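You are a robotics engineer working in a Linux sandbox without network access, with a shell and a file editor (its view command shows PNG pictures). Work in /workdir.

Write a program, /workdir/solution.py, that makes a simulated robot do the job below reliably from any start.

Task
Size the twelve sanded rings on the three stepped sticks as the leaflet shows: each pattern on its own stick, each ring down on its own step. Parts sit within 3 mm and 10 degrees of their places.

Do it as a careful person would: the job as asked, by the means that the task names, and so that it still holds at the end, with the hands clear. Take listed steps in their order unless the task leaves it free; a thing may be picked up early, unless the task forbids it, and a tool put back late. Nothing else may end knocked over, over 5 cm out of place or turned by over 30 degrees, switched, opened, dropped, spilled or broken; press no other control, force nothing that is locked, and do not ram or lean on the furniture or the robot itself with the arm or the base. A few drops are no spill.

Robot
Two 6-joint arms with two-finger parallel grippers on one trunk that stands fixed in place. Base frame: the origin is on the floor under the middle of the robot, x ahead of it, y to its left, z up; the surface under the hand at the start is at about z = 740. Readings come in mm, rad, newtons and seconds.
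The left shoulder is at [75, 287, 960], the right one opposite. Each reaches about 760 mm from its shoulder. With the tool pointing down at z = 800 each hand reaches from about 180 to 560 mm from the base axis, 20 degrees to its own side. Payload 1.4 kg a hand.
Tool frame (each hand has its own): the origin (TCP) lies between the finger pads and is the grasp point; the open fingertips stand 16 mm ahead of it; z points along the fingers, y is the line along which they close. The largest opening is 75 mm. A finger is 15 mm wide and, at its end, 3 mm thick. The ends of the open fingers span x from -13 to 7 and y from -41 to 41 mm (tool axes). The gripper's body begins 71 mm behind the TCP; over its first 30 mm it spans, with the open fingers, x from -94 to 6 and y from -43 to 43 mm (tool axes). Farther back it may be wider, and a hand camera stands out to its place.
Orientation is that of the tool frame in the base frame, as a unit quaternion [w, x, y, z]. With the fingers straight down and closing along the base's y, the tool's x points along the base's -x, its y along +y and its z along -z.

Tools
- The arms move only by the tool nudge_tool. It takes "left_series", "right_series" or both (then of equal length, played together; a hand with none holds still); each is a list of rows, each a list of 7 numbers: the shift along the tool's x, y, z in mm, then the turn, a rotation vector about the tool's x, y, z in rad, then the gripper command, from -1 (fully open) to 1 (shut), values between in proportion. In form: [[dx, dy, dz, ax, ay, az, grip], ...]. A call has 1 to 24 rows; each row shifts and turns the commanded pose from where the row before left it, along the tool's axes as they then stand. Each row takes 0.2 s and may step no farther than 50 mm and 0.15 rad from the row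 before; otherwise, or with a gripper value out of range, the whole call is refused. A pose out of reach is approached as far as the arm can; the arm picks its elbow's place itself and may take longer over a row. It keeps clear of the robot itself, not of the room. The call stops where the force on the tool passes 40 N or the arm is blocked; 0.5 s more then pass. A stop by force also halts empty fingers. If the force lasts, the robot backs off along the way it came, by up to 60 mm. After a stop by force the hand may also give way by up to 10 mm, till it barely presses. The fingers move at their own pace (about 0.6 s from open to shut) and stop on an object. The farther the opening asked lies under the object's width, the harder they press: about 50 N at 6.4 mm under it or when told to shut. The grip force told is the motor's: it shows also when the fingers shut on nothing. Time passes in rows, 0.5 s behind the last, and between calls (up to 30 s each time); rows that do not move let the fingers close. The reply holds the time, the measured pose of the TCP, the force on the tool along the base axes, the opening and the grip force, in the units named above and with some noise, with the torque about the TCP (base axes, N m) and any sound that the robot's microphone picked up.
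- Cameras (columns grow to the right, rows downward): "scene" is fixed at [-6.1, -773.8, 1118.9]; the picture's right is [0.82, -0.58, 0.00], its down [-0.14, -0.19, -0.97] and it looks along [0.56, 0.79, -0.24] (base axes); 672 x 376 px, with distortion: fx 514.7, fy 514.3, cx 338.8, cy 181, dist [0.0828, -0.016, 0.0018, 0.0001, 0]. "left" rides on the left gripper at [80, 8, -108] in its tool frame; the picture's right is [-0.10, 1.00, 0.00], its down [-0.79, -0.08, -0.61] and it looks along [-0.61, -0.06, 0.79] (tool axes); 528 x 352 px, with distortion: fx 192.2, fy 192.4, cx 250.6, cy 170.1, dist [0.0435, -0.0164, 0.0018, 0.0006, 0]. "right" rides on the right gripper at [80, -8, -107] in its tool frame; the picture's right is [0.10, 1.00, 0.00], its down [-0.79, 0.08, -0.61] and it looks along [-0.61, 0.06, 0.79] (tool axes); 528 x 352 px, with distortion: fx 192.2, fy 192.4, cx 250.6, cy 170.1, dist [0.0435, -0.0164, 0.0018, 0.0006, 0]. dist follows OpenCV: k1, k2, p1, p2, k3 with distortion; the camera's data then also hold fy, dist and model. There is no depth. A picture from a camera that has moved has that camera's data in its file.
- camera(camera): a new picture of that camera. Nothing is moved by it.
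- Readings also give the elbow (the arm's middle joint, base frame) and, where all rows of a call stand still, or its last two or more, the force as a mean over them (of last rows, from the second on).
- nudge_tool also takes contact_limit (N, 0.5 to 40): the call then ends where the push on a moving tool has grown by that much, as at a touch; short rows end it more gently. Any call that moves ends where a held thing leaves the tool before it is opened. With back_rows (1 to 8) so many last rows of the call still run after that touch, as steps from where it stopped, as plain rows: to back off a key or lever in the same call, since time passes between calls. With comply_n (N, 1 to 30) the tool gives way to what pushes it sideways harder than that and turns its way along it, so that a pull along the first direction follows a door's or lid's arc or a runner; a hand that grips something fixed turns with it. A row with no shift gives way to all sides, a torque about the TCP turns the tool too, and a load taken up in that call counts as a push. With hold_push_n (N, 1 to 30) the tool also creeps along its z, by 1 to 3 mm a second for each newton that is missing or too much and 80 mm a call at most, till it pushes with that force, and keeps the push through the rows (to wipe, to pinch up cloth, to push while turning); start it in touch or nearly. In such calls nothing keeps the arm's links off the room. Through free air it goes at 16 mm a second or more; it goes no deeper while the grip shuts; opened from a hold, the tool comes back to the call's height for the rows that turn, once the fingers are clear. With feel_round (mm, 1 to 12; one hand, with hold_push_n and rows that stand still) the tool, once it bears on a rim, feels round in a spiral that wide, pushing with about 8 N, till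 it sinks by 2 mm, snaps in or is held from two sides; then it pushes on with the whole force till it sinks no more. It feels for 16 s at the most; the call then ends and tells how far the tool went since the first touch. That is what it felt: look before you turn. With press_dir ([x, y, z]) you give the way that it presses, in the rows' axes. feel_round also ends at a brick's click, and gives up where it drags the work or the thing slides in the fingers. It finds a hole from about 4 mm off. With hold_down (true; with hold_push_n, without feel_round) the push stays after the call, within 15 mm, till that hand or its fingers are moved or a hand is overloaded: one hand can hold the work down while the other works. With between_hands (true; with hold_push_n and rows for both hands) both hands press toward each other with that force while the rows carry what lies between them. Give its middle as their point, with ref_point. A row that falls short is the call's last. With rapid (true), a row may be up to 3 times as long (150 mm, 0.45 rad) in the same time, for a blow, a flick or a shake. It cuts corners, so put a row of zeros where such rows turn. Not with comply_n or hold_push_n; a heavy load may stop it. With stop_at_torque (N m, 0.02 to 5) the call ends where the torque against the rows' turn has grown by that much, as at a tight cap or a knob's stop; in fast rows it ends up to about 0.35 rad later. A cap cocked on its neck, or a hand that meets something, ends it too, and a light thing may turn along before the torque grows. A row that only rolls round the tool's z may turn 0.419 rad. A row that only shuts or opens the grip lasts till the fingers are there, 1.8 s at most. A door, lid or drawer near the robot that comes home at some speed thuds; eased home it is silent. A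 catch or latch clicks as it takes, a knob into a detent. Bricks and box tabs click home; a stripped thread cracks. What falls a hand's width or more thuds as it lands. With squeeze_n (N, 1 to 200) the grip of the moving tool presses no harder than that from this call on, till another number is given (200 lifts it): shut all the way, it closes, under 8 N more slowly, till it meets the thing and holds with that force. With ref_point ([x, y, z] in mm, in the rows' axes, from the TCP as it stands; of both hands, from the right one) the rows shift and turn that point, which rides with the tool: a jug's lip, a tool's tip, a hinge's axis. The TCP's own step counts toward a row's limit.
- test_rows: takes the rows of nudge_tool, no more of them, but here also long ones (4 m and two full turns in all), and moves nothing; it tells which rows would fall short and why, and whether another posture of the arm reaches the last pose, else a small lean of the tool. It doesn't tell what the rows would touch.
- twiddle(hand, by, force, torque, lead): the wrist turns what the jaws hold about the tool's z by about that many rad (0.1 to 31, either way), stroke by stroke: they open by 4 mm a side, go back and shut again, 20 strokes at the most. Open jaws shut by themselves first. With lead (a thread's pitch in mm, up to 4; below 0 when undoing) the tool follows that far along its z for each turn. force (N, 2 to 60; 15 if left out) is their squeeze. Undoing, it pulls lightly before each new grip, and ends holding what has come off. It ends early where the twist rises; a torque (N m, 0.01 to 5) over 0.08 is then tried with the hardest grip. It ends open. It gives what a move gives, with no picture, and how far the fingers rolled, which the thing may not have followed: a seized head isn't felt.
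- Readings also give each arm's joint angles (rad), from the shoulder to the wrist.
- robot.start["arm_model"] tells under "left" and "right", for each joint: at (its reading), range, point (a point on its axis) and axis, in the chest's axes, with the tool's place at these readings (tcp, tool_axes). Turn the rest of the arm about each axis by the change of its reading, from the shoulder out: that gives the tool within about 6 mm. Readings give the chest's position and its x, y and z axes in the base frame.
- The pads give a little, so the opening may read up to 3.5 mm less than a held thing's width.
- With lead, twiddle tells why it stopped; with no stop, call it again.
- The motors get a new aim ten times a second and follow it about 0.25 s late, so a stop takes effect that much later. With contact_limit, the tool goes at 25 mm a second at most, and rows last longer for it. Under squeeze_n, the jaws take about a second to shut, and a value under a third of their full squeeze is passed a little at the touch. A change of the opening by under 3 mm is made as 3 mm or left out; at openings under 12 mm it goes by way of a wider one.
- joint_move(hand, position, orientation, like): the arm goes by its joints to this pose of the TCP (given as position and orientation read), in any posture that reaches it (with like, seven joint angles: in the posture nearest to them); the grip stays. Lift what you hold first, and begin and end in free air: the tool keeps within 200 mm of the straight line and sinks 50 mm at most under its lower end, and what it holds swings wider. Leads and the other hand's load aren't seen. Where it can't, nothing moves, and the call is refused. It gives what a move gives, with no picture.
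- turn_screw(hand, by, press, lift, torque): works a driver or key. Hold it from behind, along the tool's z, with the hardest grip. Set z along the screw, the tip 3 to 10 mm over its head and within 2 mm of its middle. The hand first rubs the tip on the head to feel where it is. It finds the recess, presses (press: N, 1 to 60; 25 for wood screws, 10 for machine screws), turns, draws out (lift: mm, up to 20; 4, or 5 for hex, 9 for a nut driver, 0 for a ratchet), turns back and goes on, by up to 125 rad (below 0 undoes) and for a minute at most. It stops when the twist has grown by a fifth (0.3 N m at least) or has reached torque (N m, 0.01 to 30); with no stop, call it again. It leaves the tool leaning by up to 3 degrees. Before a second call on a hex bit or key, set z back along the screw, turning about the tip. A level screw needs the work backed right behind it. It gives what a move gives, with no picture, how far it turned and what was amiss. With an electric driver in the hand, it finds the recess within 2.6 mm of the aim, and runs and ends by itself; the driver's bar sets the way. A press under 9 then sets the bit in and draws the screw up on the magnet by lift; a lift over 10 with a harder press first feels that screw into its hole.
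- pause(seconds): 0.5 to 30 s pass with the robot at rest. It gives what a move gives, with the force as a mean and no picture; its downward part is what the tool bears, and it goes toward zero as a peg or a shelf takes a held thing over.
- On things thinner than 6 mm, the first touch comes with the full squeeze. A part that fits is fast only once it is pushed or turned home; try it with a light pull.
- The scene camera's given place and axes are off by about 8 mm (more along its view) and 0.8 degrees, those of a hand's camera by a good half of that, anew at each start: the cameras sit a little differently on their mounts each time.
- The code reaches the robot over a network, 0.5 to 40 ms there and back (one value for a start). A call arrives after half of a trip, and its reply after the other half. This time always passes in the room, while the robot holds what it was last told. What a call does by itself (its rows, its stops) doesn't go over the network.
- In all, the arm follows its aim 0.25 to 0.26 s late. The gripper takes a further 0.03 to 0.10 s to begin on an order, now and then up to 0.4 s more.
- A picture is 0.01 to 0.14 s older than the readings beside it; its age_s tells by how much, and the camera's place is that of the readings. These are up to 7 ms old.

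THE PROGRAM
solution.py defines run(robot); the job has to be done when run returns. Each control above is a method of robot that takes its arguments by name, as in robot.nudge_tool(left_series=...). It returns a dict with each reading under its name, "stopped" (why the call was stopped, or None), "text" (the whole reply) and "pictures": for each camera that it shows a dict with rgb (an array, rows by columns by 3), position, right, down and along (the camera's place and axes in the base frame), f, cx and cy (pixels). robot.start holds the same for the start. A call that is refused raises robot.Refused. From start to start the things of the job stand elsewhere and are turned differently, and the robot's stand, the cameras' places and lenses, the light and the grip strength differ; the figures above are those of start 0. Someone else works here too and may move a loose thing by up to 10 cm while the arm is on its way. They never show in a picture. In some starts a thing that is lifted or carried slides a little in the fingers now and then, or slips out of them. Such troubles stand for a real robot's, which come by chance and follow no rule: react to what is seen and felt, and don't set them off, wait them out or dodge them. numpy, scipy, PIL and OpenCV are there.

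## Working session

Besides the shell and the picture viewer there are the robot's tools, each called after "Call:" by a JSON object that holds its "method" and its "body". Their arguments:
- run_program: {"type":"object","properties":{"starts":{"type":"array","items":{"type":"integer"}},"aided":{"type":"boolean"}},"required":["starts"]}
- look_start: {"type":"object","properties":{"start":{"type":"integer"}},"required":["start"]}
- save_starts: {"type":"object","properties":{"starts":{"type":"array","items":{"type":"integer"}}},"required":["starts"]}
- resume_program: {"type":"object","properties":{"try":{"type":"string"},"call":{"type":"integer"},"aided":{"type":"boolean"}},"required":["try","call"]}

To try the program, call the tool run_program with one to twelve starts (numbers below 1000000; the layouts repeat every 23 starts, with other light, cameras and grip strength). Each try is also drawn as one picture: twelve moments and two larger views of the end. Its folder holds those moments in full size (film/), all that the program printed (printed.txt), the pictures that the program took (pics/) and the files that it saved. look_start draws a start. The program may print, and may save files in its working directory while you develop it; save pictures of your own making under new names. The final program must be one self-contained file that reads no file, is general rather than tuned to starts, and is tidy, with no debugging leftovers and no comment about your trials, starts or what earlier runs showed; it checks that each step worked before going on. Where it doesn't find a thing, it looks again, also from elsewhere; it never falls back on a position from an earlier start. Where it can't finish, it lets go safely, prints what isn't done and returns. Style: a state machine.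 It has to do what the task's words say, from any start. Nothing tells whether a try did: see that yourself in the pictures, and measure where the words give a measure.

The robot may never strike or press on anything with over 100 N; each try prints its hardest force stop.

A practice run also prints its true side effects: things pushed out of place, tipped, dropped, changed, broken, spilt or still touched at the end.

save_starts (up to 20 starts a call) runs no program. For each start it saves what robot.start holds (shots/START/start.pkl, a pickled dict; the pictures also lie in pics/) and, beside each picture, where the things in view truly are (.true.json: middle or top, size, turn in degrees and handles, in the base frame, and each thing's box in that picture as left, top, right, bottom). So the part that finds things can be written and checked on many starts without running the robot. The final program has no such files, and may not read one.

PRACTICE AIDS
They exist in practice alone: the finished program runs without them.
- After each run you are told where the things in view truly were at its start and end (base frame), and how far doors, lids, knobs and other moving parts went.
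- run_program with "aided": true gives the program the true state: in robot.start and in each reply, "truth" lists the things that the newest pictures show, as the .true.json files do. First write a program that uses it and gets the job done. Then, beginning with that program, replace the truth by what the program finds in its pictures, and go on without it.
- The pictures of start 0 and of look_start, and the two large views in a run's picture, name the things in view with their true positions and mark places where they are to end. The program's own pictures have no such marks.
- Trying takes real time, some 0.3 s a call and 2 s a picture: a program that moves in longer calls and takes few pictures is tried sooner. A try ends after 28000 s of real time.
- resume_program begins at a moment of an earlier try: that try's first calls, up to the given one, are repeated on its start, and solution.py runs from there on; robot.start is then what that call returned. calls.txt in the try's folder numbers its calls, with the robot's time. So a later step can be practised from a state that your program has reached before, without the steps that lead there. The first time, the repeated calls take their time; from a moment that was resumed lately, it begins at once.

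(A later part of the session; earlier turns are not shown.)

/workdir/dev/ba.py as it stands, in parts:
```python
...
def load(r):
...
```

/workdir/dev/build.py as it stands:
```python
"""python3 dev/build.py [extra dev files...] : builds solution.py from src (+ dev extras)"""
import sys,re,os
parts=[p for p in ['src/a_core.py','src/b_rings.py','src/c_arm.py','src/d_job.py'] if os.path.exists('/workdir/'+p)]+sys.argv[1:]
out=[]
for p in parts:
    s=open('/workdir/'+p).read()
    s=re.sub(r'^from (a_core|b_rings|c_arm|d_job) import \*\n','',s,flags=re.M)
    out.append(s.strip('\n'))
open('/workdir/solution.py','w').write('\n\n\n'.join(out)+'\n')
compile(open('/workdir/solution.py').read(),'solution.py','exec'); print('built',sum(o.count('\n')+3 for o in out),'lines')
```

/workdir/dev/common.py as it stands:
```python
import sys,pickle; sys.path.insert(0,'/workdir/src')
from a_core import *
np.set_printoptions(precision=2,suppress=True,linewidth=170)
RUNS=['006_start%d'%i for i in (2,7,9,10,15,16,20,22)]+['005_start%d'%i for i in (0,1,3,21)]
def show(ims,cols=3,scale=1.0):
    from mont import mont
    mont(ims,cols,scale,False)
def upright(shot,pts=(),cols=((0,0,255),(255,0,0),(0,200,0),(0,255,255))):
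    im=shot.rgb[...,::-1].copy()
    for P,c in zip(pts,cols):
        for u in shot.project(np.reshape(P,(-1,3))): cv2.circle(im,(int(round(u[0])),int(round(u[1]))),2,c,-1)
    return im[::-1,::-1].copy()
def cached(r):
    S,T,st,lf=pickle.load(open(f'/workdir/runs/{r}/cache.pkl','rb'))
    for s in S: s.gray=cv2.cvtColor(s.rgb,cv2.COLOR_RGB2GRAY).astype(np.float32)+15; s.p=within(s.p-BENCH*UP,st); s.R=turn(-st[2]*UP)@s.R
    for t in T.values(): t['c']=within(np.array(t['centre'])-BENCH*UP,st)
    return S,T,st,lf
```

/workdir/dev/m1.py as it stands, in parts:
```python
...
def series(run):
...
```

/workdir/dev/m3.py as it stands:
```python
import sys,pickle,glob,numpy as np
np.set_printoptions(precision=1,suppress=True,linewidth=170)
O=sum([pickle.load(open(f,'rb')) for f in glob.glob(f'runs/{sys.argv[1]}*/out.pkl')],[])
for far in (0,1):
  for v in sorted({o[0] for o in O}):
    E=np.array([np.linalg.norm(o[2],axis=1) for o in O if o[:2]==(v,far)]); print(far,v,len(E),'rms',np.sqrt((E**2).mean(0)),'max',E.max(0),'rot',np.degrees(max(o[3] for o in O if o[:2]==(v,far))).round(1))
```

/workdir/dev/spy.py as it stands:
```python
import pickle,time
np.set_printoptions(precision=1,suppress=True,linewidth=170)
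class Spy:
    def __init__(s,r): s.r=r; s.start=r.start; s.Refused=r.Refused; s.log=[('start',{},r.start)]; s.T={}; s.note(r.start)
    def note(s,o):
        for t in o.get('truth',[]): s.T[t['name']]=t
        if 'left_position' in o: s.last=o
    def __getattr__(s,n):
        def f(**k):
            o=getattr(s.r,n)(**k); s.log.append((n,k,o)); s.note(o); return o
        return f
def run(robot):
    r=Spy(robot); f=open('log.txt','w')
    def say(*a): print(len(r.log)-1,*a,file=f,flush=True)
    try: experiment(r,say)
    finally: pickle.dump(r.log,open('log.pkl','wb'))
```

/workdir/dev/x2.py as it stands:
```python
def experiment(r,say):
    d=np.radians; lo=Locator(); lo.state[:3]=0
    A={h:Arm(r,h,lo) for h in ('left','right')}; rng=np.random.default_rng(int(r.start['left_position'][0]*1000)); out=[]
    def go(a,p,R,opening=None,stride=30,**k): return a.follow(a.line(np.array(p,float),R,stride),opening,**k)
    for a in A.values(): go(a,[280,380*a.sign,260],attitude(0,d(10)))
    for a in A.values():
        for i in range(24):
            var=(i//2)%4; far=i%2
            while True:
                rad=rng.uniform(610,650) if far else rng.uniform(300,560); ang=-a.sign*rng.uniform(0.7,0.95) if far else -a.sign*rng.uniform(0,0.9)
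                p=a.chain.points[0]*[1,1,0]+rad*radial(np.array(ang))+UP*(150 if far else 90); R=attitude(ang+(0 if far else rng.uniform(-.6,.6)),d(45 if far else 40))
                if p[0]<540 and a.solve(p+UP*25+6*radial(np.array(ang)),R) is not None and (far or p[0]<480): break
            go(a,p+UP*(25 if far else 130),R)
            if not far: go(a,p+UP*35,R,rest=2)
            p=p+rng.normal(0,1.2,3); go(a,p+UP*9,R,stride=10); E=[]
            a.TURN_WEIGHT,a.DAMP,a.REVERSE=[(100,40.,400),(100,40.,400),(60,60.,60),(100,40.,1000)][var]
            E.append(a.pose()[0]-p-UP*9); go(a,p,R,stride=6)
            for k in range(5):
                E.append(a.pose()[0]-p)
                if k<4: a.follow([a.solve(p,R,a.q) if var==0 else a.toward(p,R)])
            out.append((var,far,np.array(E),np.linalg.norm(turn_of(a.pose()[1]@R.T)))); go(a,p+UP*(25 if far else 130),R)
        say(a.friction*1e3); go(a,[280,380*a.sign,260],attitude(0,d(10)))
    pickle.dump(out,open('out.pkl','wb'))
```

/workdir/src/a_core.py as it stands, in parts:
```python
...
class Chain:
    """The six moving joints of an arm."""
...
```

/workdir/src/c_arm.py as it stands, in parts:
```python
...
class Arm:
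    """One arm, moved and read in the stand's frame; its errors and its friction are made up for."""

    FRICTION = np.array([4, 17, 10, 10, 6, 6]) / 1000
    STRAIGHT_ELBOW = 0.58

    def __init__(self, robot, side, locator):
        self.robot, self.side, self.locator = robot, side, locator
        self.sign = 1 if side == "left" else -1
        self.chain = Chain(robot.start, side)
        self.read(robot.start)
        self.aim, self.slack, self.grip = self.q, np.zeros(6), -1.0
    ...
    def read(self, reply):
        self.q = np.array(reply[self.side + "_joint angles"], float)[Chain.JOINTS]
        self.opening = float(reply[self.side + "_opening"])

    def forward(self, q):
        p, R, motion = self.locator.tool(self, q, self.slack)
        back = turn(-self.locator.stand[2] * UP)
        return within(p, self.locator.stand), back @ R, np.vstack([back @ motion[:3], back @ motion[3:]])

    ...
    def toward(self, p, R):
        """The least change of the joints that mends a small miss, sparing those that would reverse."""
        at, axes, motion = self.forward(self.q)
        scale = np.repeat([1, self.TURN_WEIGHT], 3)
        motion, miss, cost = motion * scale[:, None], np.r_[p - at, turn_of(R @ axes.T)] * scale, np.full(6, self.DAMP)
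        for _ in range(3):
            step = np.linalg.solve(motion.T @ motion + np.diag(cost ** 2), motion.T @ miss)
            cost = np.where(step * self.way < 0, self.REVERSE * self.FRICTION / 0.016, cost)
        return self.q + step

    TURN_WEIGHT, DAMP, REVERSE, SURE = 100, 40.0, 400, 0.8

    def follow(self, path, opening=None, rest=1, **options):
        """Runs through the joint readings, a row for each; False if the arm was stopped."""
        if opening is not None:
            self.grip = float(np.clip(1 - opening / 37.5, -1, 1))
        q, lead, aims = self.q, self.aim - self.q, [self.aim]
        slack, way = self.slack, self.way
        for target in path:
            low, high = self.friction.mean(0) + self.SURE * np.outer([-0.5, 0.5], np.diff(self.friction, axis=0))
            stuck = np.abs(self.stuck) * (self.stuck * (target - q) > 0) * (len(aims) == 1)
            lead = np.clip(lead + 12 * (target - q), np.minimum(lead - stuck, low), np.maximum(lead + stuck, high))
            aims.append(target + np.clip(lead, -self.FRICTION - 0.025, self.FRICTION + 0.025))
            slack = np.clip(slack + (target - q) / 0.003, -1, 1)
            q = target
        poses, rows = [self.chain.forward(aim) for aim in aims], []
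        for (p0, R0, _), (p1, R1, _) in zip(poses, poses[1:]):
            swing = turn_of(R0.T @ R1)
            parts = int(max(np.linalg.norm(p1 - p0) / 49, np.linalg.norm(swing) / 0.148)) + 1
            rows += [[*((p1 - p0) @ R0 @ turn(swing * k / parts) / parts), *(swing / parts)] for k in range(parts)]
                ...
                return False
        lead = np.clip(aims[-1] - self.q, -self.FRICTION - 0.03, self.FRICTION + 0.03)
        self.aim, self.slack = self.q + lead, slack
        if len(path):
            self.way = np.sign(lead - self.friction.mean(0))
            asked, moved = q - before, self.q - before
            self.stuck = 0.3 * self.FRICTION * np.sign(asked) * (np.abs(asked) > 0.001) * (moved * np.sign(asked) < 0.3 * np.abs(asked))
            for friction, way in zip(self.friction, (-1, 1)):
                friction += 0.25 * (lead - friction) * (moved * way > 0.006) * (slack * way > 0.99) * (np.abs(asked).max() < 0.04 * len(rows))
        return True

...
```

```bash
cd /workdir/dev; cat > m4.py <<'E'
from m1 import *
np.set_printoptions(precision=0,suppress=True,linewidth=170,formatter={'float':lambda x:'%4.0f'%np.clip(x,-999,999)})
D=series(sys.argv[1])[sys.argv[2]]; a,b=map(int,sys.argv[3:5])
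L=pickle.load(open(f'/workdir/runs/{sys.argv[1]}/log.pkl','rb')); ch=Chain(L[0][2],sys.argv[2])
for i,a0,a1,q0,q1,n,t in D[a:b]:
    ex=[l[:90] for l in t.split('\n') if not l.startswith(('left_','right_','chest','clock')) and 'allow a turn' not in l]
    print(i,'%2d'%n,'da',(a1-a0)*1e3,'dq',(q1-q0)*1e3,'lag',(a1-q1)*1e3,ch.forward(a1)[0]-ch.forward(q1)[0],'%.2f'%q1[2],'%.1f'%(L[i][2]['clock']-L[i-1][2]['clock']-.2*n),*ex)
E
python3 m4.py 010_start22 right 0 52
```

```text
2  9 da [-832 -338  414 -227  -50 -826] dq [-829 -342  405 -213  -38 -823] lag [  -3    4    9  -14  -12   -3] [   2    1   -3] 1.85 0.5
208 13 da [ 897  370 -107 -806  122  392] dq [ 887  359  -85 -810   98  392] lag [   7   16  -13  -10   12   -4] [   4    4   -1] 1.77 0.5
209  6 da [   4  130  252 -360    7   10] dq [   3  133  234 -361    5    4] lag [   8   12    5  -10   14    2] [  -2    1   -6] 2.00 0.5
210  4 da [  -4   55   42  -99    1  -11] dq [   2   54   42  -98    5   -4] lag [   2   14    6  -11   10   -5] [  -1   -2   -6] 2.05 0.6
211  3 da [  -7   21   11  -35  -18    1] dq [  -5   19   13  -35   -5   -1] lag [  -1   16    4  -11   -4   -3] [  -1   -0   -7] 2.06 0.5
212  2 da [   6    2  -15    3   10    9] dq [   3    4   -1   -5    2    1] lag [   3   14  -11   -3    4    5] [   2    2   -2] 2.06 0.5
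213  2 da [  -4  -21   -2   16  -10    0] dq [   0    0   -2    2   -2    0] lag [  -2   -7  -11   11   -4    5] [   2    1    5] 2.06 0.5
214  2 da [  -2   -9   -0    3   10    0] dq [  -1   -2    0    3    2    2] lag [  -3  -13  -11   11    4    3] [   4    0    8] 2.06 0.5
215  2 da [   6    5   -0    0  -10  -10] dq [   1    0    0    4   -6   -5] lag [   3   -8  -11    8    0   -2] [   2    3    6] 2.06 0.5
216  6 da [  -4 -211 -290  492   10   10] dq [   0 -202 -286  483    7    5] lag [  -2  -17  -15   16    3    3] [   1   -1   11] 1.77 0.6
217  9 da [ 261  736 -891   89  -65  -76] dq [ 259  710 -913  105  -50  -66] lag [   1    9    7    0  -12   -7] [  -3    0   -8] 0.86 0.5
218  4 da [  -3  -32   92  -80   -6   -0] dq [  -2    0   98  -75   -4   -2] lag [   0  -24    0   -5  -14   -5] [   0    3   15] 0.95 0.5
219  2 da [   5  -11   25  -31   -2   12] dq [   3  -10   17  -26   -5    3] lag [   2  -24    8   -9  -10    3] [  -1    3   13] 0.97 0.5
220  2 da [  -6   41    4   -3   19  -10] dq [  -3    1   11  -13    4   -1] lag [  -1   16    2    1    4   -5] [   0   -3  -11] 0.98 0.6
221  2 da [   6    9  -17   18   -8   -0] dq [   3    4    0   14    0    0] lag [   2   21  -15    5   -4   -6] [  -1    2   -7] 0.98 0.5
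222  2 da [  -6   -6  -10  -13   -1   -0] dq [  -1    3  -14  -10    0   -2] lag [  -3   12  -11    1   -5   -4] [   2    0   -3] 0.97 0.5
223  2 da [  -0  -31   22   12   -1   10] dq [  -2    0   10    3   -2    2] lag [  -2  -19    1   11   -4    4] [  -1   -1    9] 0.98 0.5
224  2 da [   7  -16  -97   96   10   -5] dq [   2  -12  -94  107    0   -2] lag [   3  -23   -2   -0    6    1] [   0    2   15] 0.89 0.6
225 13 da [-539 -965  999 -111  -87  -97] dq [-528 -969  999 -126  -67  -87] lag [  -8  -19   11   14  -14   -8] [  -5   -3    1] 2.05 0.5
226  6 da [  -5  189  262 -419   -9   -3] dq [  -5  156  267 -396   -7   -7] lag [  -9   14    6   -8  -16   -5] [  -2   -1   -6] 2.31 0.5
227  4 da [  -4   67   43 -117   -4   10] dq [  -5   66   44 -114   -6    1] lag [  -8   15    5  -11  -14    5] [  -1   -1   -5] 2.36 0.5
228  3 da [  12   28   13  -44   20   -1] dq [   7   30   14  -47    6    4] lag [  -3   13    5   -8    1   -0] [  -1   -1   -5] 2.37 0.6
229  2 da [  -5   -6   -4    2   -8   -7] dq [  -4    0    0    0   -3   -2] lag [  -3    6    0   -7   -4   -5] [   1   -1   -2] 2.37 0.5
230  2 da [  -2   -6   -4    2   -3   -2] dq [  -1   -2    0   -3   -2   -5] lag [  -4    2   -4   -2   -5   -2] [   2   -0    1] 2.37 0.5
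231  2 da [  -1    2    8   10   -0    8] dq [  -2    2    0    2    0    5] lag [  -3    2    4    6   -6    1] [  -3   -1   -3] 2.37 0.5
232  2 da [   7   -6   -6    2    2   -6] dq [   3   -2    0    1   -1   -2] lag [   1   -2   -1    7   -3   -4] [  -1    0    0] 2.37 0.5
233  6 da [  -6 -263 -325  569    9   -1] dq [  -3 -250 -316  566    3    0] lag [  -2  -15  -10   10    4   -4] [   1   -1    8] 2.06 0.6
234 14 da [ 637  999 -999  102   67   93] dq [ 637  971 -999  105   84   98] lag [  -2   14   -6    7  -14  -10] [  -1   -0   -7] 0.89 0.5
235  3 da [  -7    6   70  -73   -8   -5] dq [  -5    3   59  -58   -9   -7] lag [  -3   17    5   -9  -12   -8] [   0   -1  -11] 0.94 0.5
236  3 da [  -0    7   30  -35   18   15] dq [   0    9   23  -26    7    2] lag [  -4   15   12  -17   -1    4] [   1   -1  -11] 0.97 0.5
237  2 da [   8    0    1   -4   -8    0] dq [   3    0   14  -19   -3    2] lag [   1   15   -1   -2   -6    3] [  -2    1   -9] 0.98 0.6
238  2 da [  -7  -27   -9   10   -2   -9] dq [  -3   -2   -4   10   -2   -2] lag [  -3   -9   -6   -2   -6   -4] [   2    1    8] 0.98 0.5
239  2 da [  -0   -5   -4   -5   -2   -2] dq [   0   -2   -8   -3    2   -5] lag [  -3  -12   -3   -4  -10   -1] [   2    1    9] 0.97 0.5
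240  2 da [  -0    3   14    0   -3    7] dq [   0   -1   21   -9   -4    3] lag [  -3   -8   -9    5   -9    3] [   1    1    8] 0.99 0.5
241  2 da [  -0  -12 -101  107   15    3] dq [  -2   -5  -75   94    2    0] lag [  -2  -15  -35   18    4    6] [   4    2   20] 0.92 0.5
242 16 da [-767 -999  999  -56 -149 -176] dq [-766 -999  999  -40 -131 -164] lag [  -3   -7    7    2  -14   -5] [  -2    1   -0] 2.25 0.6
243  6 da [   6  190  291 -460   -7    2] dq [   3  175  291 -450   -9   -2] lag [   1    8    6   -8  -12   -2] [  -2    2   -3] 2.54 0.5
244  4 da [ -12   86   47 -135   -2   -6] dq [ -10   75   48 -123   -9   -8] lag [  -1   19    6  -20   -5    0] [  -0    0   -5] 2.59 0.5
245  3 da [   6   40   17  -62   17   10] dq [   3   40   19  -69    4    3] lag [   2   19    3  -14    8    7] [  -1   -0   -5] 2.61 0.5
246  2 da [  -7    0   -6   23    1    1] dq [  -3    2    3    3    3    5] lag [  -2   17   -6    7    6    3] [  -1   -2   -4] 2.61 0.6
247  2 da [   7  -25   -6   -6    0   -9] dq [   2   -2   -1    4    0   -3] lag [   3   -6  -11   -4    6   -3] [   6    1    5] 2.61 0.5
248  2 da [  -4    2   -4   -8    0    5] dq [  -2    0   -2   -9    0   -2] lag [   1   -4  -13   -3    6    4] [   6    0    5] 2.61 0.5
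249  2 da [   3    0    0   13  -14    2] dq [   3    0    0    7   -1    2] lag [   1   -4  -12    4   -7    4] [   4    2    4] 2.61 0.5
250  6 da [  -5 -288 -361  639   13    1] dq [  -3 -279 -356  628    5    3] lag [  -1  -12  -17   15    1    2] [   1   -0    8] 2.25 0.6
251 15 da [ 630  999 -999   43  130  162] dq [ 626  999 -999   39  141  168] lag [   3   24  -23   19  -10   -4] [  -2    2   -8] 0.91 0.5
252  4 da [   2   17   74  -78   -2   10] dq [   0   21   49  -53    0    3] lag [   4   20    1   -5  -12    3] [  -4    3  -12] 0.96 0.5
253  3 da [   2    1   27  -30   -4   -9] dq [   4    9    7  -17   -7   -1] lag [   3   12   21  -19   -9   -5] [  -4    1  -13] 0.97 0.5
254  2 da [  -8  -15    7   30   18   -1] dq [  -4   -2   28    3    6    0] lag [  -2   -1   -0    8    3   -5] [   0   -2   -0] 1.00 0.6
255  2 da [   6  -19  -20  -28  -10   -0] dq [   2   -2   -9  -15   -2   -2] lag [   2  -18  -12   -4   -6   -4] [   2    5   16] 0.99 0.5
256  2 da [  -6   -3   -1   14    9   10] dq [  -3   -3   -4    3    2    2] lag [  -1  -18   -8    6    1    4] [   2    1   13] 0.98 0.5
257  2 da [   6   -0   14    1   -9   -8] dq [   3   -2    6    0   -4   -2] lag [   2  -17    0    7   -4   -3] [  -2    1    9] 0.99 0.5
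258  2 da [  -6   -8  -93   90   11    9] dq [  -2   -8  -82   93    4    2] lag [  -1  -17  -10    4    3    4] [   2    0   14] 0.91 0.6
```

```bash
cd /workdir/dev; python3 - <<'E'
import pickle,numpy as np
np.set_printoptions(precision=1,suppress=True,linewidth=170)
for r in ('010_start1','010_start22'):
  for i,o in enumerate(pickle.load(open(f'../runs/{r}/out.pkl','rb'))):
    if np.linalg.norm(o[2][2:],axis=1).min()>3.3: print(r,i,o[0],o[1],*o[2])
E
python3 m4.py 010_start22 left 132 170
```

```text
010_start1 5 2 1 [-0.1  0.2  1.9] [-0.8  1.  -1.6] [ 3.5 -4.1 10.1] [-0.7 -0.9  4.8] [2.2 1.6 3.3] [-1.5  1.2 -4.8]
010_start22 16 0 0 [ 0.9  0.3 -1.4] [0.9 0.3 7.6] [0.9 0.3 7.6] [0.9 0.3 7.6] [0.7 0.5 7. ] [0.7 0.5 7. ]
010_start22 33 0 1 [-1.1  0.3 -3.5] [2.3 0.  2.2] [-1.6 -1.1 -2.8] [ 1.9 -0.5  2.9] [1.  2.4 3.1] [-0.8 -1.9 -3.3]
010_start22 34 1 0 [-0.1 -0.3 -0.7] [-0.1 -0.3  8.3] [-0.1 -0.3  8.3] [-0.1 -0.3  8.3] [-0.1 -0.3  8.3] [-0.6  0.1  8.3]
010_start22 37 2 1 [0.9 2.8 2.9] [ 0.3  0.4 -2.4] [0.9 0.2 4.5] [1.7 1.8 2.4] [-2.9 -2.8 -2.5] [ 4.6  3.8 13. ]
134  2 da [  -0  -14  -12   -2   -0   -1] dq [   0    0   -2   -3    0   -2] lag [   2    4   -9   -1    4   -8] [   1   -1    1] 1.04 0.5
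135  2 da [   0  -10   -1    1   -1    1] dq [   1   -2    0   -2    2   -3] lag [   1   -4  -10    1    1   -4] [   1   -2    6] 1.04 0.5
136  2 da [  -3  -12    8    6   -2    4] dq [  -1    0    2    4   -2    2] lag [  -1  -16   -4    4    1   -2] [   1   -0   11] 1.04 0.5
137  2 da [   1   -9   -0    5   -1    2] dq [   0   -3   -4    5    0    0] lag [   0  -22    0    4    0    0] [   0   -0   13] 1.04 0.6
138  2 da [  -3  -12  -85   91   -7    8] dq [  -2   -5  -78   87   -4    1] lag [  -1  -30   -6    8   -3    7] [   0   -1   19] 0.96 0.5
139 12 da [ 219 -999  999  -39  145  163] dq [ 218 -999  999  -54  135  159] lag [   0   -9   -1   23    8   11] [  -2    4    0] 2.22 0.5
140  6 da [  -6  203  277 -450    2    4] dq [   0  187  279 -433    8    7] lag [  -6    8   -2    6    2    7] [   1    2   -2] 2.50 0.5
141  4 da [  -4   77   52 -129  -14  -18] dq [  -4   82   44 -118   -3   -5] lag [  -6    3    6   -6   -9   -5] [  -0    2   -2] 2.54 0.6
142  3 da [   9   29   21  -50   -3   10] dq [   0    0    0    0    0    0] lag [   3   32   27  -56  -12    5] [  -4    0  -11] 2.54 0.1 left hand out of reach, approached as far as the arm can: row 1 (row 1: the arm would meet
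143  2 da [   1   29   24  -46   -5    2] dq [   0    0    0    0    0    0] lag [   4   61   51 -102  -17    7] [  -7    2  -22] 2.54 0.3 left hand out of reach, approached as far as the arm can: row 1 (row 1: the arm would meet
144  2 da [   1   21   15  -46   -5    1] dq [   0    0    0    0    0    0] lag [   5   82   65 -148  -23    8] [  -8    1  -27] 2.54 0.3 left hand out of reach, approached as far as the arm can: row 1 (row 1: the arm would meet
145  2 da [   1   22   14  -47   -5    1] dq [   0    2    0    0    0    0] lag [   6  102   79 -195  -28    8] [  -8   -1  -31] 2.54 0.3 left hand out of reach, approached as far as the arm can: row 1 (row 1: the arm would meet
146  2 da [   1   21   13  -48   -5    1] dq [   0    0    0    0    0    0] lag [   6  123   92 -242  -33    9] [  -8   -3  -35] 2.54 0.4 left hand out of reach, approached as far as the arm can: row 1 (row 1: the arm would meet
147  7 da [   1 -438 -304  671   -1    1] dq [  13 -274 -365  584   -2    0] lag [  -6  -41  153 -155  -32   10] [  -7    3  -25] 2.18 0.5
148 12 da [-146  999 -999   75 -142 -168] dq [-150  999 -999  103 -131 -166] lag [  -2  -38  209 -183  -43    7] [  -7   -2  -33] 0.81 0.5
149  7 da [   7   50   89  -86   -1   10] dq [   0   19  136  -99   -8    2] lag [   5   -6  162 -169  -36   16] [ -10   -4  -36] 0.94 0.5
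150  4 da [   5   15   18  -35   36    3] dq [   1    7   23  -35   17    0] lag [   9    2  157 -169  -16   19] [ -10   -3  -38] 0.97 0.6
151  2 da [   4    3    4   -3  -15    5] dq [   4    2    7   -4   -2    0] lag [   9    2  154 -168  -29   24] [ -11   -5  -38] 0.97 0.5
152  2 da [ -15   -2    0   -1  -14    6] dq [  -9    1    0    0   -5    2] lag [   3   -1  154 -169  -39   28] [ -10   -4  -36] 0.97 0.5
153  2 da [   8  -19    5   -2   -6    1] dq [   4   -1    3   -7   -9    3] lag [   7  -19  156 -164  -36   26] [ -11   -5  -26] 0.98 0.5
154  2 da [   4   -2    0   22   31  -21] dq [   1   -2    2    9   13   -5] lag [  10  -19  155 -151  -18   10] [ -11   -2  -28] 0.98 0.6
155  3 da [   3  -67  -75   89  -14    6] dq [   2   -7 -134  122    0    0] lag [  11  -79  213 -185  -33   15] [ -12   -6  -10] 0.84 0.5
156  9 da [-329 -534  698  -36  -65  -54] dq [-307 -595  752  -70  -42  -44] lag [ -11  -17  159 -151  -56    5] [ -10    1  -32] 1.60 0.5
157  6 da [  12  190  181 -360    1   16] dq [   0  105  243 -338   -6    4] lag [   1   67   97 -173  -49   18] [  -8   -6  -42] 1.84 0.5
158  5 da [   8   89   16 -102   34    3] dq [   0   75   41 -119    7    0] lag [  10   81   72 -156  -21   21] [  -9   -5  -42] 1.88 0.6
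159  3 da [   7   23    4  -23  -17    4] dq [   5   17    9  -21   -1    1] lag [  11   88   67 -157  -37   23] [ -11   -9  -42] 1.89 0.5
160  2 da [   0    1   -7   -7   -4    1] dq [   0    2    0   -5    0    0] lag [  12   87   61 -160  -41   24] [  -8  -11  -40] 1.89 0.5
161  2 da [   0    0   -7    0   -5    1] dq [   0    5   -2   -2   -4    0] lag [  12   82   56 -158  -42   25] [  -7  -12  -36] 1.89 0.5
162  2 da [  -1    0    1    3    2    0] dq [   0    0    0    0    0    0] lag [  10   82   57 -154  -40   25] [  -7  -11  -37] 1.89 0.6
163  2 da [  -1    0    1    3    2    0] dq [   0    2    0    2    0    2] lag [   9   81   59 -153  -39   24] [  -7   -9  -37] 1.89 0.5
164  6 da [  -9 -300 -216  482    2  -24] dq [   4 -194 -300  483    2   -5] lag [  -4  -25  143 -154  -39    4] [  -6   -2  -22] 1.59 0.5
165  8 da [ 276  586 -670   30   68   50] dq [ 261  578 -696   41   51   38] lag [  11  -17  169 -164  -23   17] [ -10   -6  -33] 0.89 0.5
166  3 da [   1  -38   74  -80  -21    7] dq [   2   -9   77  -74   -9    2] lag [  10  -46  166 -170  -34   21] [ -10   -8  -13] 0.97 0.5
167  4 da [ -13   58   13  -29  -10    5] dq [  -7    2   40  -40   -9    0] lag [   4   10  139 -159  -35   26] [  -9   -4  -37] 1.01 0.6
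168  2 da [   6   11   -4   -1   -1    5] dq [   0    9    2   -2   -3    2] lag [  10   11  133 -158  -33   30] [ -11   -7  -36] 1.01 0.5
169  2 da [   6  -39   -5   -7    5    2] dq [   5    0  -21    0    1    7] lag [  11  -28  149 -165  -29   24] [  -9   -8  -18] 0.99 0.5
170  2 da [   0  -19   18    7    6  -21] dq [   2   -6    5    0    4   -7] lag [   9  -41  162 -158  -27   11] [ -11   -5  -16] 0.99 0.5
171  2 da [ -11   10   10    1   -3    7] dq [  -5   -3   16    0   -2    0] lag [   4  -28  156 -157  -28   18] [  -9   -2  -21] 1.01 0.5
```

```bash
cd /workdir/dev; python3 - <<'E'
from common import *
import collections
for r in ('010_start1','010_start22','008_start0','008_start2'):
  L=pickle.load(open(f'../runs/{r}/log.pkl','rb'))
  for i,(n,k,o) in enumerate(L):
    if n!='nudge_tool': continue
    ex=[l for l in o['text'].split('\n') if not l.startswith(('left_','right_','chest','clock')) and 'allow a turn' not in l]
    h='left' if 'left_series' in k else 'right'
    if ex: print(r,i,o['stopped'],[x for x in o if x[:4] not in('left','righ','ches')],ex[0][:260],np.array(o[h+'_position']),np.array(o[h+'_joint angles'])[Chain.JOINTS]) if i in (142,147) or r!='010_start22' or i>200 else print(r,i,ex[0][:100])
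E
```

```text
010_start22 142 None ['stopped', 'text', 'clock', 'truth', 'pictures'] left hand out of reach, approached as far as the arm can: row 1 (row 1: the arm would meet the robot's body; short by 6.0 mm and 0.0 rad) [264.8  45.3 839.1] [ 0.94  0.01  2.54 -0.1   1.71  0.16]
010_start22 143 left hand out of reach, approached as far as the arm can: row 1 (row 1: the arm would meet the robot
010_start22 144 left hand out of reach, approached as far as the arm can: row 1 (row 1: the arm would meet the robot
010_start22 145 left hand out of reach, approached as far as the arm can: row 1 (row 1: the arm would meet the robot
010_start22 146 left hand out of reach, approached as far as the arm can: row 1 (row 1: the arm would meet the robot
010_start22 296 None ['stopped', 'text', 'clock', 'truth', 'pictures'] right hand out of reach, approached as far as the arm can: row 1 (row 1: the arm would meet the robot's body; short by 5.0 mm and 0.017 rad) [294.1 -94.2 838.8] [0.85 0.   2.54 0.   1.94 0.47]
010_start22 297 None ['stopped', 'text', 'clock', 'truth', 'pictures'] right hand out of reach, approached as far as the arm can: row 1 (row 1: the arm would meet the robot's body; short by 11.0 mm and 0.017 rad) [294.1 -94.2 838.7] [0.85 0.   2.54 0.   1.94 0.47]
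010_start22 298 None ['stopped', 'text', 'clock', 'truth', 'pictures'] right hand out of reach, approached as far as the arm can: row 1 (row 1: the arm would meet the robot's body; short by 5.0 mm and 0.017 rad) [294.  -94.2 838.7] [0.85 0.   2.54 0.   1.94 0.47]
010_start22 299 None ['stopped', 'text', 'clock', 'truth', 'pictures'] right hand out of reach, approached as far as the arm can: row 1 (row 1: the arm would meet the robot's body; short by 6.0 mm and 0.017 rad) [294.  -94.2 838.6] [0.85 0.   2.54 0.   1.94 0.47]
010_start22 300 None ['stopped', 'text', 'clock', 'truth', 'pictures'] right hand out of reach, approached as far as the arm can: row 1 (row 1: the arm would meet the robot's body; short by 5.0 mm and 0.0 rad) [293.9 -94.2 838.6] [0.86 0.   2.54 0.   1.94 0.47]
008_start2 345 stopped in row 1 (right hand): the force on the tool passed its limit at 40 N (the readings are from after the stop); the commanded pose is now the measured one ['stopped', 'text', 'clock', 'stops so far', 'stopped in row 1 (right hand)', 'truth', 'pictures'] stops so far: 1, the hardest at 40 N [542.9  -9.1 786. ] [ 0.56  0.87  1.53 -0.01  1.66  0.09]
008_start2 346 None ['stopped', 'text', 'clock', 'stops so far', 'truth', 'pictures'] stops so far: 1, the hardest at 40 N [547.5  -3.1 796.8] [ 0.55  0.84  1.56 -0.08  1.6   0.09]
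008_start2 348 None ['stopped', 'text', 'clock', 'stops so far', 'truth', 'pictures'] stops so far: 1, the hardest at 40 N [546.2  -6.8 916.5] [0.55 0.65 1.39 0.3  1.6  0.09]
008_start2 349 None ['stopped', 'text', 'clock', 'stops so far', 'truth', 'pictures'] stops so far: 1, the hardest at 40 N [618.8 -52.7 910.5] [0.42 0.87 1.01 0.48 1.59 0.08]
008_start2 350 None ['stopped', 'text', 'clock', 'stops so far', 'truth', 'pictures'] stops so far: 1, the hardest at 40 N [619.2 -51.9 909.8] [0.42 0.87 1.03 0.46 1.59 0.09]
008_start2 351 None ['stopped', 'text', 'clock', 'stops so far', 'truth', 'pictures'] stops so far: 1, the hardest at 40 N [618.1 -51.9 913. ] [0.42 0.86 1.02 0.47 1.6  0.08]
008_start2 352 None ['stopped', 'text', 'clock', 'stops so far', 'truth', 'pictures'] stops so far: 1, the hardest at 40 N [620.7 -50.1 916.8] [0.42 0.86 1.01 0.47 1.6  0.08]
008_start2 353 None ['stopped', 'text', 'clock', 'stops so far', 'truth', 'pictures'] stops so far: 1, the hardest at 40 N [616.3 -51.7 908.6] [0.42 0.86 1.03 0.47 1.59 0.08]
008_start2 355 None ['stopped', 'text', 'clock', 'stops so far', 'truth', 'pictures'] stops so far: 1, the hardest at 40 N [619.6 -50.2 910.4] [0.42 0.86 1.03 0.45 1.6  0.08]
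008_start2 356 None ['stopped', 'text', 'clock', 'stops so far', 'truth', 'pictures'] stops so far: 1, the hardest at 40 N [620.8 -49.8 914.9] [0.42 0.86 1.02 0.46 1.59 0.08]
008_start2 357 None ['stopped', 'text', 'clock', 'stops so far', 'truth', 'pictures'] stops so far: 1, the hardest at 40 N [619.6 -48.8 905.1] [0.42 0.88 1.02 0.46 1.6  0.08]
008_start2 358 None ['stopped', 'text', 'clock', 'stops so far', 'truth', 'pictures'] stops so far: 1, the hardest at 40 N [619.6 -49.6 908.6] [0.42 0.87 1.04 0.45 1.6  0.08]
008_start2 359 None ['stopped', 'text', 'clock', 'stops so far', 'truth', 'pictures'] stops so far: 1, the hardest at 40 N [619.2 -50.2 903.1] [0.42 0.86 1.07 0.41 1.59 0.08]
008_start2 361 None ['stopped', 'text', 'clock', 'stops so far', 'truth', 'pictures'] stops so far: 1, the hardest at 40 N [618.5 -49.3 901.3] [0.42 0.85 1.1  0.38 1.6  0.08]
008_start2 363 None ['stopped', 'text', 'clock', 'stops so far', 'truth', 'pictures'] stops so far: 1, the hardest at 40 N [643.  -38.2 875.2] [0.42 0.92 1.14 0.16 1.6  0.08]
008_start2 365 None ['stopped', 'text', 'clock', 'stops so far', 'truth', 'pictures'] stops so far: 1, the hardest at 40 N [622.1 -48.  825.9] [0.42 0.98 1.16 0.22 1.6  0.08]
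008_start2 366 None ['stopped', 'text', 'clock', 'stops so far', 'truth', 'pictures'] stops so far: 1, the hardest at 40 N [561.3 -74.3 798.5] [0.42 0.83 1.49 0.15 1.59 0.09]
008_start2 368 None ['stopped', 'text', 'clock', 'stops so far', 'truth', 'pictures'] stops so far: 1, the hardest at 40 N [562.6 -75.3 924.4] [0.42 0.69 1.21 0.59 1.58 0.08]
008_start2 369 None ['stopped', 'text', 'clock', 'stops so far', 'truth', 'pictures'] stops so far: 1, the hardest at 40 N [ 278.3 -391.9 1008.2] [-0.36 -0.19  1.87  1.22  1.54 -0.31]
008_start2 370 None ['stopped', 'text', 'clock', 'stops so far', 'truth', 'pictures'] stops so far: 1, the hardest at 40 N [403.7 197.7 906.2] [ 0.29 -0.05  2.3   0.18  1.57 -0.01]
008_start2 371 None ['stopped', 'text', 'clock', 'stops so far', 'truth', 'pictures'] stops so far: 1, the hardest at 40 N [403.1 196.4 792.6] [ 0.3   0.29  2.51 -0.37  1.58  0.  ]
008_start2 373 None ['stopped', 'text', 'clock', 'stops so far', 'truth', 'pictures'] stops so far: 1, the hardest at 40 N [404.2 195.3 767.5] [ 0.3   0.4   2.52 -0.49  1.58  0.01]
008_start2 374 None ['stopped', 'text', 'clock', 'stops so far', 'truth', 'pictures'] stops so far: 1, the hardest at 40 N [404.5 195.  767.9] [ 0.29  0.4   2.52 -0.49  1.57  0.01]
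008_start2 375 None ['stopped', 'text', 'clock', 'stops so far', 'truth', 'pictures'] stops so far: 1, the hardest at 40 N [404.5 195.8 767.8] [ 0.29  0.4   2.52 -0.5   1.57  0.01]
008_start2 376 None ['stopped', 'text', 'clock', 'stops so far', 'truth', 'pictures'] stops so far: 1, the hardest at 40 N [402.3 195.6 758. ] [ 0.3   0.44  2.53 -0.54  1.57  0.01]
008_start2 377 None ['stopped', 'text', 'clock', 'stops so far', 'truth', 'pictures'] stops so far: 1, the hardest at 40 N [401.5 195.7 757.8] [ 0.3   0.44  2.53 -0.54  1.57  0.01]
008_start2 378 None ['stopped', 'text', 'clock', 'stops so far', 'truth', 'pictures'] stops so far: 1, the hardest at 40 N [401.4 195.6 757.8] [ 0.3   0.44  2.53 -0.54  1.57  0.01]
008_start2 379 None ['stopped', 'text', 'clock', 'stops so far', 'truth', 'pictures'] stops so far: 1, the hardest at 40 N [400.8 196.  757.5] [ 0.3   0.44  2.53 -0.54  1.57  0.01]
008_start2 381 None ['stopped', 'text', 'clock', 'stops so far', 'truth', 'pictures'] stops so far: 1, the hardest at 40 N [400.8 196.5 757.5] [ 0.29  0.44  2.53 -0.54  1.57  0.01]
008_start2 382 None ['stopped', 'text', 'clock', 'stops so far', 'truth', 'pictures'] stops so far: 1, the hardest at 40 N [402.6 196.2 787.3] [ 0.3   0.31  2.51 -0.38  1.58  0.01]
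008_start2 384 None ['stopped', 'text', 'clock', 'stops so far', 'truth', 'pictures'] stops so far: 1, the hardest at 40 N [402.1 197.7 900.6] [ 0.29 -0.05  2.32  0.15  1.57  0.01]
008_start2 385 None ['stopped', 'text', 'clock', 'stops so far', 'truth', 'pictures'] stops so far: 1, the hardest at 40 N [619.2  22.7 913.5] [0.46 1.03 0.69 0.7  1.57 0.01]
008_start2 386 None ['stopped', 'text', 'clock', 'stops so far', 'truth', 'pictures'] stops so far: 1, the hardest at 40 N [619.2  25.3 896.9] [0.46 1.04 0.72 0.67 1.57 0.01]
008_start2 387 None ['stopped', 'text', 'clock', 'stops so far', 'truth', 'pictures'] stops so far: 1, the hardest at 40 N [620.1  25.7 897.8] [0.46 1.04 0.7  0.68 1.57 0.01]
008_start2 388 None ['stopped', 'text', 'clock', 'stops so far', 'truth', 'pictures'] stops so far: 1, the hardest at 40 N [620.6  22.2 901.5] [0.46 1.05 0.69 0.69 1.57 0.01]
008_start2 389 None ['stopped', 'text', 'clock', 'stops so far', 'truth', 'pictures'] stops so far: 1, the hardest at 40 N [621.9  24.4 900.3] [0.46 1.04 0.7  0.68 1.57 0.  ]
008_start2 391 None ['stopped', 'text', 'clock', 'stops so far', 'truth', 'pictures'] stops so far: 1, the hardest at 40 N [620.2  26.2 892.4] [0.45 1.04 0.73 0.66 1.57 0.01]
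008_start2 392 None ['stopped', 'text', 'clock', 'stops so far', 'truth', 'pictures'] stops so far: 1, the hardest at 40 N [619.1  24.8 892.7] [0.46 1.04 0.73 0.66 1.57 0.01]
008_start2 393 None ['stopped', 'text', 'clock', 'stops so far', 'truth', 'pictures'] stops so far: 1, the hardest at 40 N [620.6  27.3 899.2] [0.45 1.04 0.71 0.68 1.58 0.01]
008_start2 394 None ['stopped', 'text', 'clock', 'stops so far', 'truth', 'pictures'] stops so far: 1, the hardest at 40 N [620.2  23.7 898.4] [0.46 1.04 0.72 0.67 1.57 0.01]
008_start2 395 None ['stopped', 'text', 'clock', 'stops so far', 'truth', 'pictures'] stops so far: 1, the hardest at 40 N [619.7  25.6 869.9] [0.45 1.04 0.82 0.57 1.57 0.01]
008_start2 397 None ['stopped', 'text', 'clock', 'stops so far', 'truth', 'pictures'] stops so far: 1, the hardest at 40 N [621.2  23.5 867.7] [0.46 1.05 0.82 0.56 1.57 0.01]
008_start2 399 None ['stopped', 'text', 'clock', 'stops so far', 'truth', 'pictures'] stops so far: 1, the hardest at 40 N [620.6  25.1 849.7] [0.46 1.05 0.88 0.49 1.57 0.01]
008_start2 401 None ['stopped', 'text', 'clock', 'stops so far', 'truth', 'pictures'] stops so far: 1, the hardest at 40 N [620.2  25.7 846.5] [0.46 1.06 0.88 0.49 1.57 0.01]
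008_start2 402 None ['stopped', 'text', 'clock', 'stops so far', 'truth', 'pictures'] stops so far: 1, the hardest at 40 N [581.1  45.6 852.4] [0.45 0.83 1.28 0.32 1.57 0.01]
008_start2 404 None ['stopped', 'text', 'clock', 'stops so far', 'truth', 'pictures'] stops so far: 1, the hardest at 40 N [579.3  47.1 909.5] [0.45 0.77 1.16 0.51 1.57 0.01]
008_start2 405 None ['stopped', 'text', 'clock', 'stops so far', 'truth', 'pictures'] stops so far: 1, the hardest at 40 N [280.9 380.7 999.9] [-0.32 -0.15  1.87  1.23  1.53 -0.32]
```

```bash
cd /workdir; python3 - <<'E'
s=open('src/c_arm.py').read()
s=s.replace("FRICTION = np.array([4, 17, 10, 10, 6, 6]) / 1000","FRICTION = np.array([2.5, 17, 7, 8, 4, 4]) / 1000")
s=s.replace("lead + 12 * (target - q)","lead + self.RAMP * self.FRICTION * (target - q)").replace("TURN_WEIGHT, DAMP, REVERSE, SURE = 100, 40.0, 400, 0.8","TURN_WEIGHT, DAMP, REVERSE, SURE, RAMP = 100, 40.0, 400, 0.8, 600")
s=s.replace("self.REVERSE * self.FRICTION / 0.016, cost)","self.DAMP + self.REVERSE * (self.FRICTION / 0.017) ** 2, cost)")
s=s.replace("friction += 0.25 *","friction += self.LEARN *")
open('src/c_arm.py','w').write(s)
s=open('dev/x2.py').read()
s=s.replace("a.TURN_WEIGHT,a.DAMP,a.REVERSE=[(100,40.,400),(100,40.,400),(60,60.,60),(100,40.,1000)][var]","a.TURN_WEIGHT,a.DAMP,a.REVERSE,rest=[(100,40.,400,3),(100,60.,1000,1),(100,60.,1000,3),(60,100.,600,3)][var]")
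s=s.replace("go(a,p,R,stride=6)","go(a,p,R,stride=6,rest=rest)").replace("a.toward(p,R)])","a.toward(p,R)],rest=rest)").replace("if p[0]<540 and","if 330<p[0]<540 and")
s=s.replace("lo.state[:3]=0","lo.state[:3]=0; Arm.LEARN=0.15 if r.start['left_position'][1]>400 else 0")
open('dev/x2.py','w').write(s)
s=open('dev/m3.py').read()
s=s.replace("'max',E.max(0)","'max',E.max(0),'best of 3',np.sort(E[:,1:4].min(1))[-4:]")
open('dev/m3.py','w').write(s)
E
python3 dev/build.py dev/spy.py dev/x2.py
```

```text
built 555 lines
```

Call:
{"method": "run_program", "body": {"starts": [24,22], "aided": true}}

```text
start 24: the program ran to its end; ended at 620 s after 412 calls; force stops 0; side effects: none; picture: runs/011_start24/film.png
truly, at the start (base frame, mm): largest plain band middle [381.0, 115.0, 745.0], turned 54.0 degrees; large plain band middle [538.0, -24.0, 745.0], turned -92.0 degrees; medium plain band middle [635.0, 271.0, 745.0], turned 118.0 degrees; small plain band middle [505.0, 140.0, 745.0], turned 141.0 degrees; largest beaded band middle [559.0, -182.0, 746.0], turned -6.0 degrees; large beaded band middle [565.0, 146.0, 747.0], turned -86.0 degrees; medium beaded band middle [521.0, 302.0, 747.0], turned 113.0 degrees; small beaded band middle [527.0, 240.0, 747.0], turned 22.0 degrees; largest turquoise ring middle [505.0, 42.0, 746.0], turned -180.0 degrees; large turquoise ring middle [425.0, 21.0, 745.0], turned -104.0 degrees; medium turquoise ring middle [428.0, 156.0, 745.0], turned -13.0 degrees; small turquoise ring middle [638.0, 339.0, 745.0], turned -66.0 degrees; emery drum middle [512.0, -345.0, 774.0], turned -90.0 degrees; steel flange middle [512.0, -405.0, 765.0], turned -90.0 degrees; hard felt wheel middle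 [512.0, -470.0, 772.0], turned -90.0 degrees; brass thumb nut middle [607.0, -318.0, 748.0], turned 90.0 degrees
truly, at the end (base frame, mm): largest plain band middle [381.0, 115.0, 745.0], turned 54.0 degrees; large plain band middle [538.0, -24.0, 745.0], turned -92.0 degrees; medium plain band middle [635.0, 271.0, 745.0], turned 118.0 degrees; small plain band middle [505.0, 140.0, 745.0], turned 141.0 degrees; largest beaded band middle [559.0, -182.0, 746.0], turned -6.0 degrees; large beaded band middle [565.0, 146.0, 747.0], turned -86.0 degrees; medium beaded band middle [521.0, 302.0, 747.0], turned 113.0 degrees; small beaded band middle [527.0, 240.0, 747.0], turned 22.0 degrees; largest turquoise ring middle [505.0, 42.0, 746.0], turned -180.0 degrees; large turquoise ring middle [425.0, 21.0, 745.0], turned -104.0 degrees; medium turquoise ring middle [428.0, 156.0, 745.0], turned -13.0 degrees; small turquoise ring middle [638.0, 339.0, 745.0], turned -66.0 degrees; emery drum middle [512.0, -345.0, 774.0], turned -90.0 degrees; steel flange middle [512.0, -405.0, 765.0], turned -90.0 degrees; hard felt wheel middle [512.0, -470.0, 772.0], turned -90.0 degrees; black capacitor middle [607.0, -380.0, 756.0], turned -84.0 degrees

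start 22: the program ran to its end; ended at 620 s after 412 calls; force stops 0; side effects: none; picture: runs/011_start22/film.png
truly, at the start (base frame, mm): largest plain band middle [376.0, -163.0, 745.0], turned -17.0 degrees; large plain band middle [638.0, -226.0, 745.0], turned 45.0 degrees; medium plain band middle [520.0, 112.0, 745.0], turned -92.0 degrees; small plain band middle [516.0, -84.0, 745.0], turned -84.0 degrees; largest beaded band middle [380.0, 81.0, 746.0], turned -19.0 degrees; large beaded band middle [542.0, 209.0, 747.0], turned -35.0 degrees; medium beaded band middle [583.0, 163.0, 747.0], turned -4.0 degrees; small beaded band middle [567.0, -268.0, 746.0], turned 92.0 degrees; largest turquoise ring middle [522.0, 54.0, 746.0], turned -60.0 degrees; large turquoise ring middle [419.0, -75.0, 745.0], turned -89.0 degrees; medium turquoise ring middle [372.0, 32.0, 745.0], turned -157.0 degrees; small turquoise ring middle [431.0, 99.0, 745.0], turned 62.0 degrees; emery drum middle [512.0, -395.0, 774.0], turned -90.0 degrees; brass thumb nut middle [607.0, -310.0, 748.0], turned 90.0 degrees
truly, at the end (base frame, mm): largest plain band middle [376.0, -163.0, 745.0], turned -17.0 degrees; large plain band middle [638.0, -226.0, 745.0], turned 45.0 degrees; medium plain band middle [520.0, 112.0, 745.0], turned -92.0 degrees; small plain band middle [516.0, -84.0, 745.0], turned -84.0 degrees; largest beaded band middle [380.0, 81.0, 746.0], turned -19.0 degrees; large beaded band middle [542.0, 209.0, 747.0], turned -35.0 degrees; medium beaded band middle [583.0, 163.0, 747.0], turned -4.0 degrees; small beaded band middle [567.0, -268.0, 746.0], turned 92.0 degrees; largest turquoise ring middle [522.0, 54.0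, 746.0], turned -60.0 degrees; large turquoise ring middle [419.0, -75.0, 745.0], turned -89.0 degrees; medium turquoise ring middle [372.0, 32.0, 745.0], turned -157.0 degrees; small turquoise ring middle [431.0, 99.0, 745.0], turned 62.0 degrees; emery drum middle [512.0, -395.0, 774.0], turned -90.0 degrees; steel flange middle [512.0, -455.0, 765.0], turned -90.0 degrees; hard felt wheel middle [512.0, -520.0, 772.0], turned -90.0 degrees; black capacitor middle [607.0, -430.0, 756.0], turned -84.0 degrees
```

```bash
cd /workdir; python3 dev/m3.py 011_start22; python3 dev/m3.py 011_start24; cat runs/011*/log.txt
```

```text
0 0 6 rms [1.  1.2 1.5 1.6 1.9 1.6] max [1.3 2.2 3.  2.9 3.  2.2] best of 3 [0.6 0.7 0.8 0.8] rot 0.3
0 1 6 rms [1.2 1.1 2.  1.8 1.3 1.3] max [1.9 1.7 2.9 2.8 1.7 1.9] best of 3 [0.8 0.8 1.1 1.5] rot 0.4
0 2 6 rms [2.3 1.6 1.  1.4 1.6 1.4] max [4.  2.9 1.8 2.3 2.3 2.3] best of 3 [0.6 0.6 0.7 1.8] rot 0.5
0 3 6 rms [3.1 1.7 1.5 1.4 1.2 2.4] max [4.2 3.  2.3 2.1 1.5 3.1] best of 3 [0.7 1.4 1.5 2. ] rot 0.9
1 0 6 rms [5.1 3.2 3.3 3.1 2.1 1.9] max [8.9 4.2 7.2 6.8 3.3 3.8] best of 3 [1.1 1.2 1.3 4. ] rot 0.3
1 1 6 rms [7.3 3.2 2.2 2.3 1.8 2.9] max [10.3  5.3  2.6  3.4  1.9  4.8] best of 3 [1.4 1.5 1.6 2.5] rot 0.4
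1 2 6 rms [3.8 2.5 1.4 1.7 1.7 2.2] max [6.2 4.3 2.3 2.1 2.2 3.9] best of 3 [0.6 0.9 0.9 2.1] rot 0.5
1 3 6 rms [3.  3.5 2.5 2.1 2.4 1.9] max [5.2 6.  3.2 3.2 3.2 3. ] best of 3 [1.3 1.3 1.4 2.8] rot 0.4
0 0 6 rms [1.3 1.4 2.5 2.  2.2 2.4] max [2.1 2.  4.1 4.  3.1 4.8] best of 3 [0.7 1.1 1.2 1.2] rot 0.6
0 1 6 rms [2.2 2.2 1.4 1.5 1.6 1.2] max [3.  3.4 2.4 2.2 2.5 1.9] best of 3 [0.7 1.4 1.5 2.2] rot 0.5
0 2 6 rms [2.5 2.3 1.5 1.4 1.4 1.5] max [3.9 2.9 2.1 2.1 2.  2.3] best of 3 [0.9 1.1 1.4 1.9] rot 0.5
0 3 6 rms [2.4 1.5 1.4 1.2 2.9 2.2] max [4.8 2.3 2.4 1.7 6.6 5.2] best of 3 [0.8 0.8 1.2 1.7] rot 0.4
1 0 6 rms [6.4 6.8 3.  2.7 2.  2. ] max [10.  13.5  5.1  5.1  2.7  3.5] best of 3 [0.9 1.  1.  1.2] rot 0.4
1 1 6 rms [8.2 4.7 1.4 1.8 2.1 3.5] max [12.8  9.1  2.1  3.2  3.5  7.7] best of 3 [1.  1.3 1.3 1.7] rot 0.8
1 2 6 rms [7.1 6.7 3.7 2.8 1.8 2.8] max [11.3 13.   6.8  4.   2.6  4.5] best of 3 [1.4 3.3 3.7 4. ] rot 0.5
1 3 6 rms [7.7 3.3 2.9 1.3 1.9 2.3] max [11.7  5.1  3.8  2.2  2.8  3.8] best of 3 [1.1 1.3 1.5 2.2] rot 0.6
206 [[ -4.1 -18.8  -4.8  -9.5  -7.2  -7.2]
 [  3.1  12.5  10.8   5.    4.6   4. ]]
411 [[ -2.8 -18.1  -4.1  -8.1  -7.3  -5.9]
 [  2.2  10.9   7.1   6.    5.7   4. ]]
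206 [[ -2.5 -17.   -7.   -8.   -4.   -4. ]
 [  2.5  17.    7.    8.    4.    4. ]]
411 [[ -2.5 -17.   -7.   -8.   -4.   -4. ]
 [  2.5  17.    7.    8.    4.    4. ]]
```

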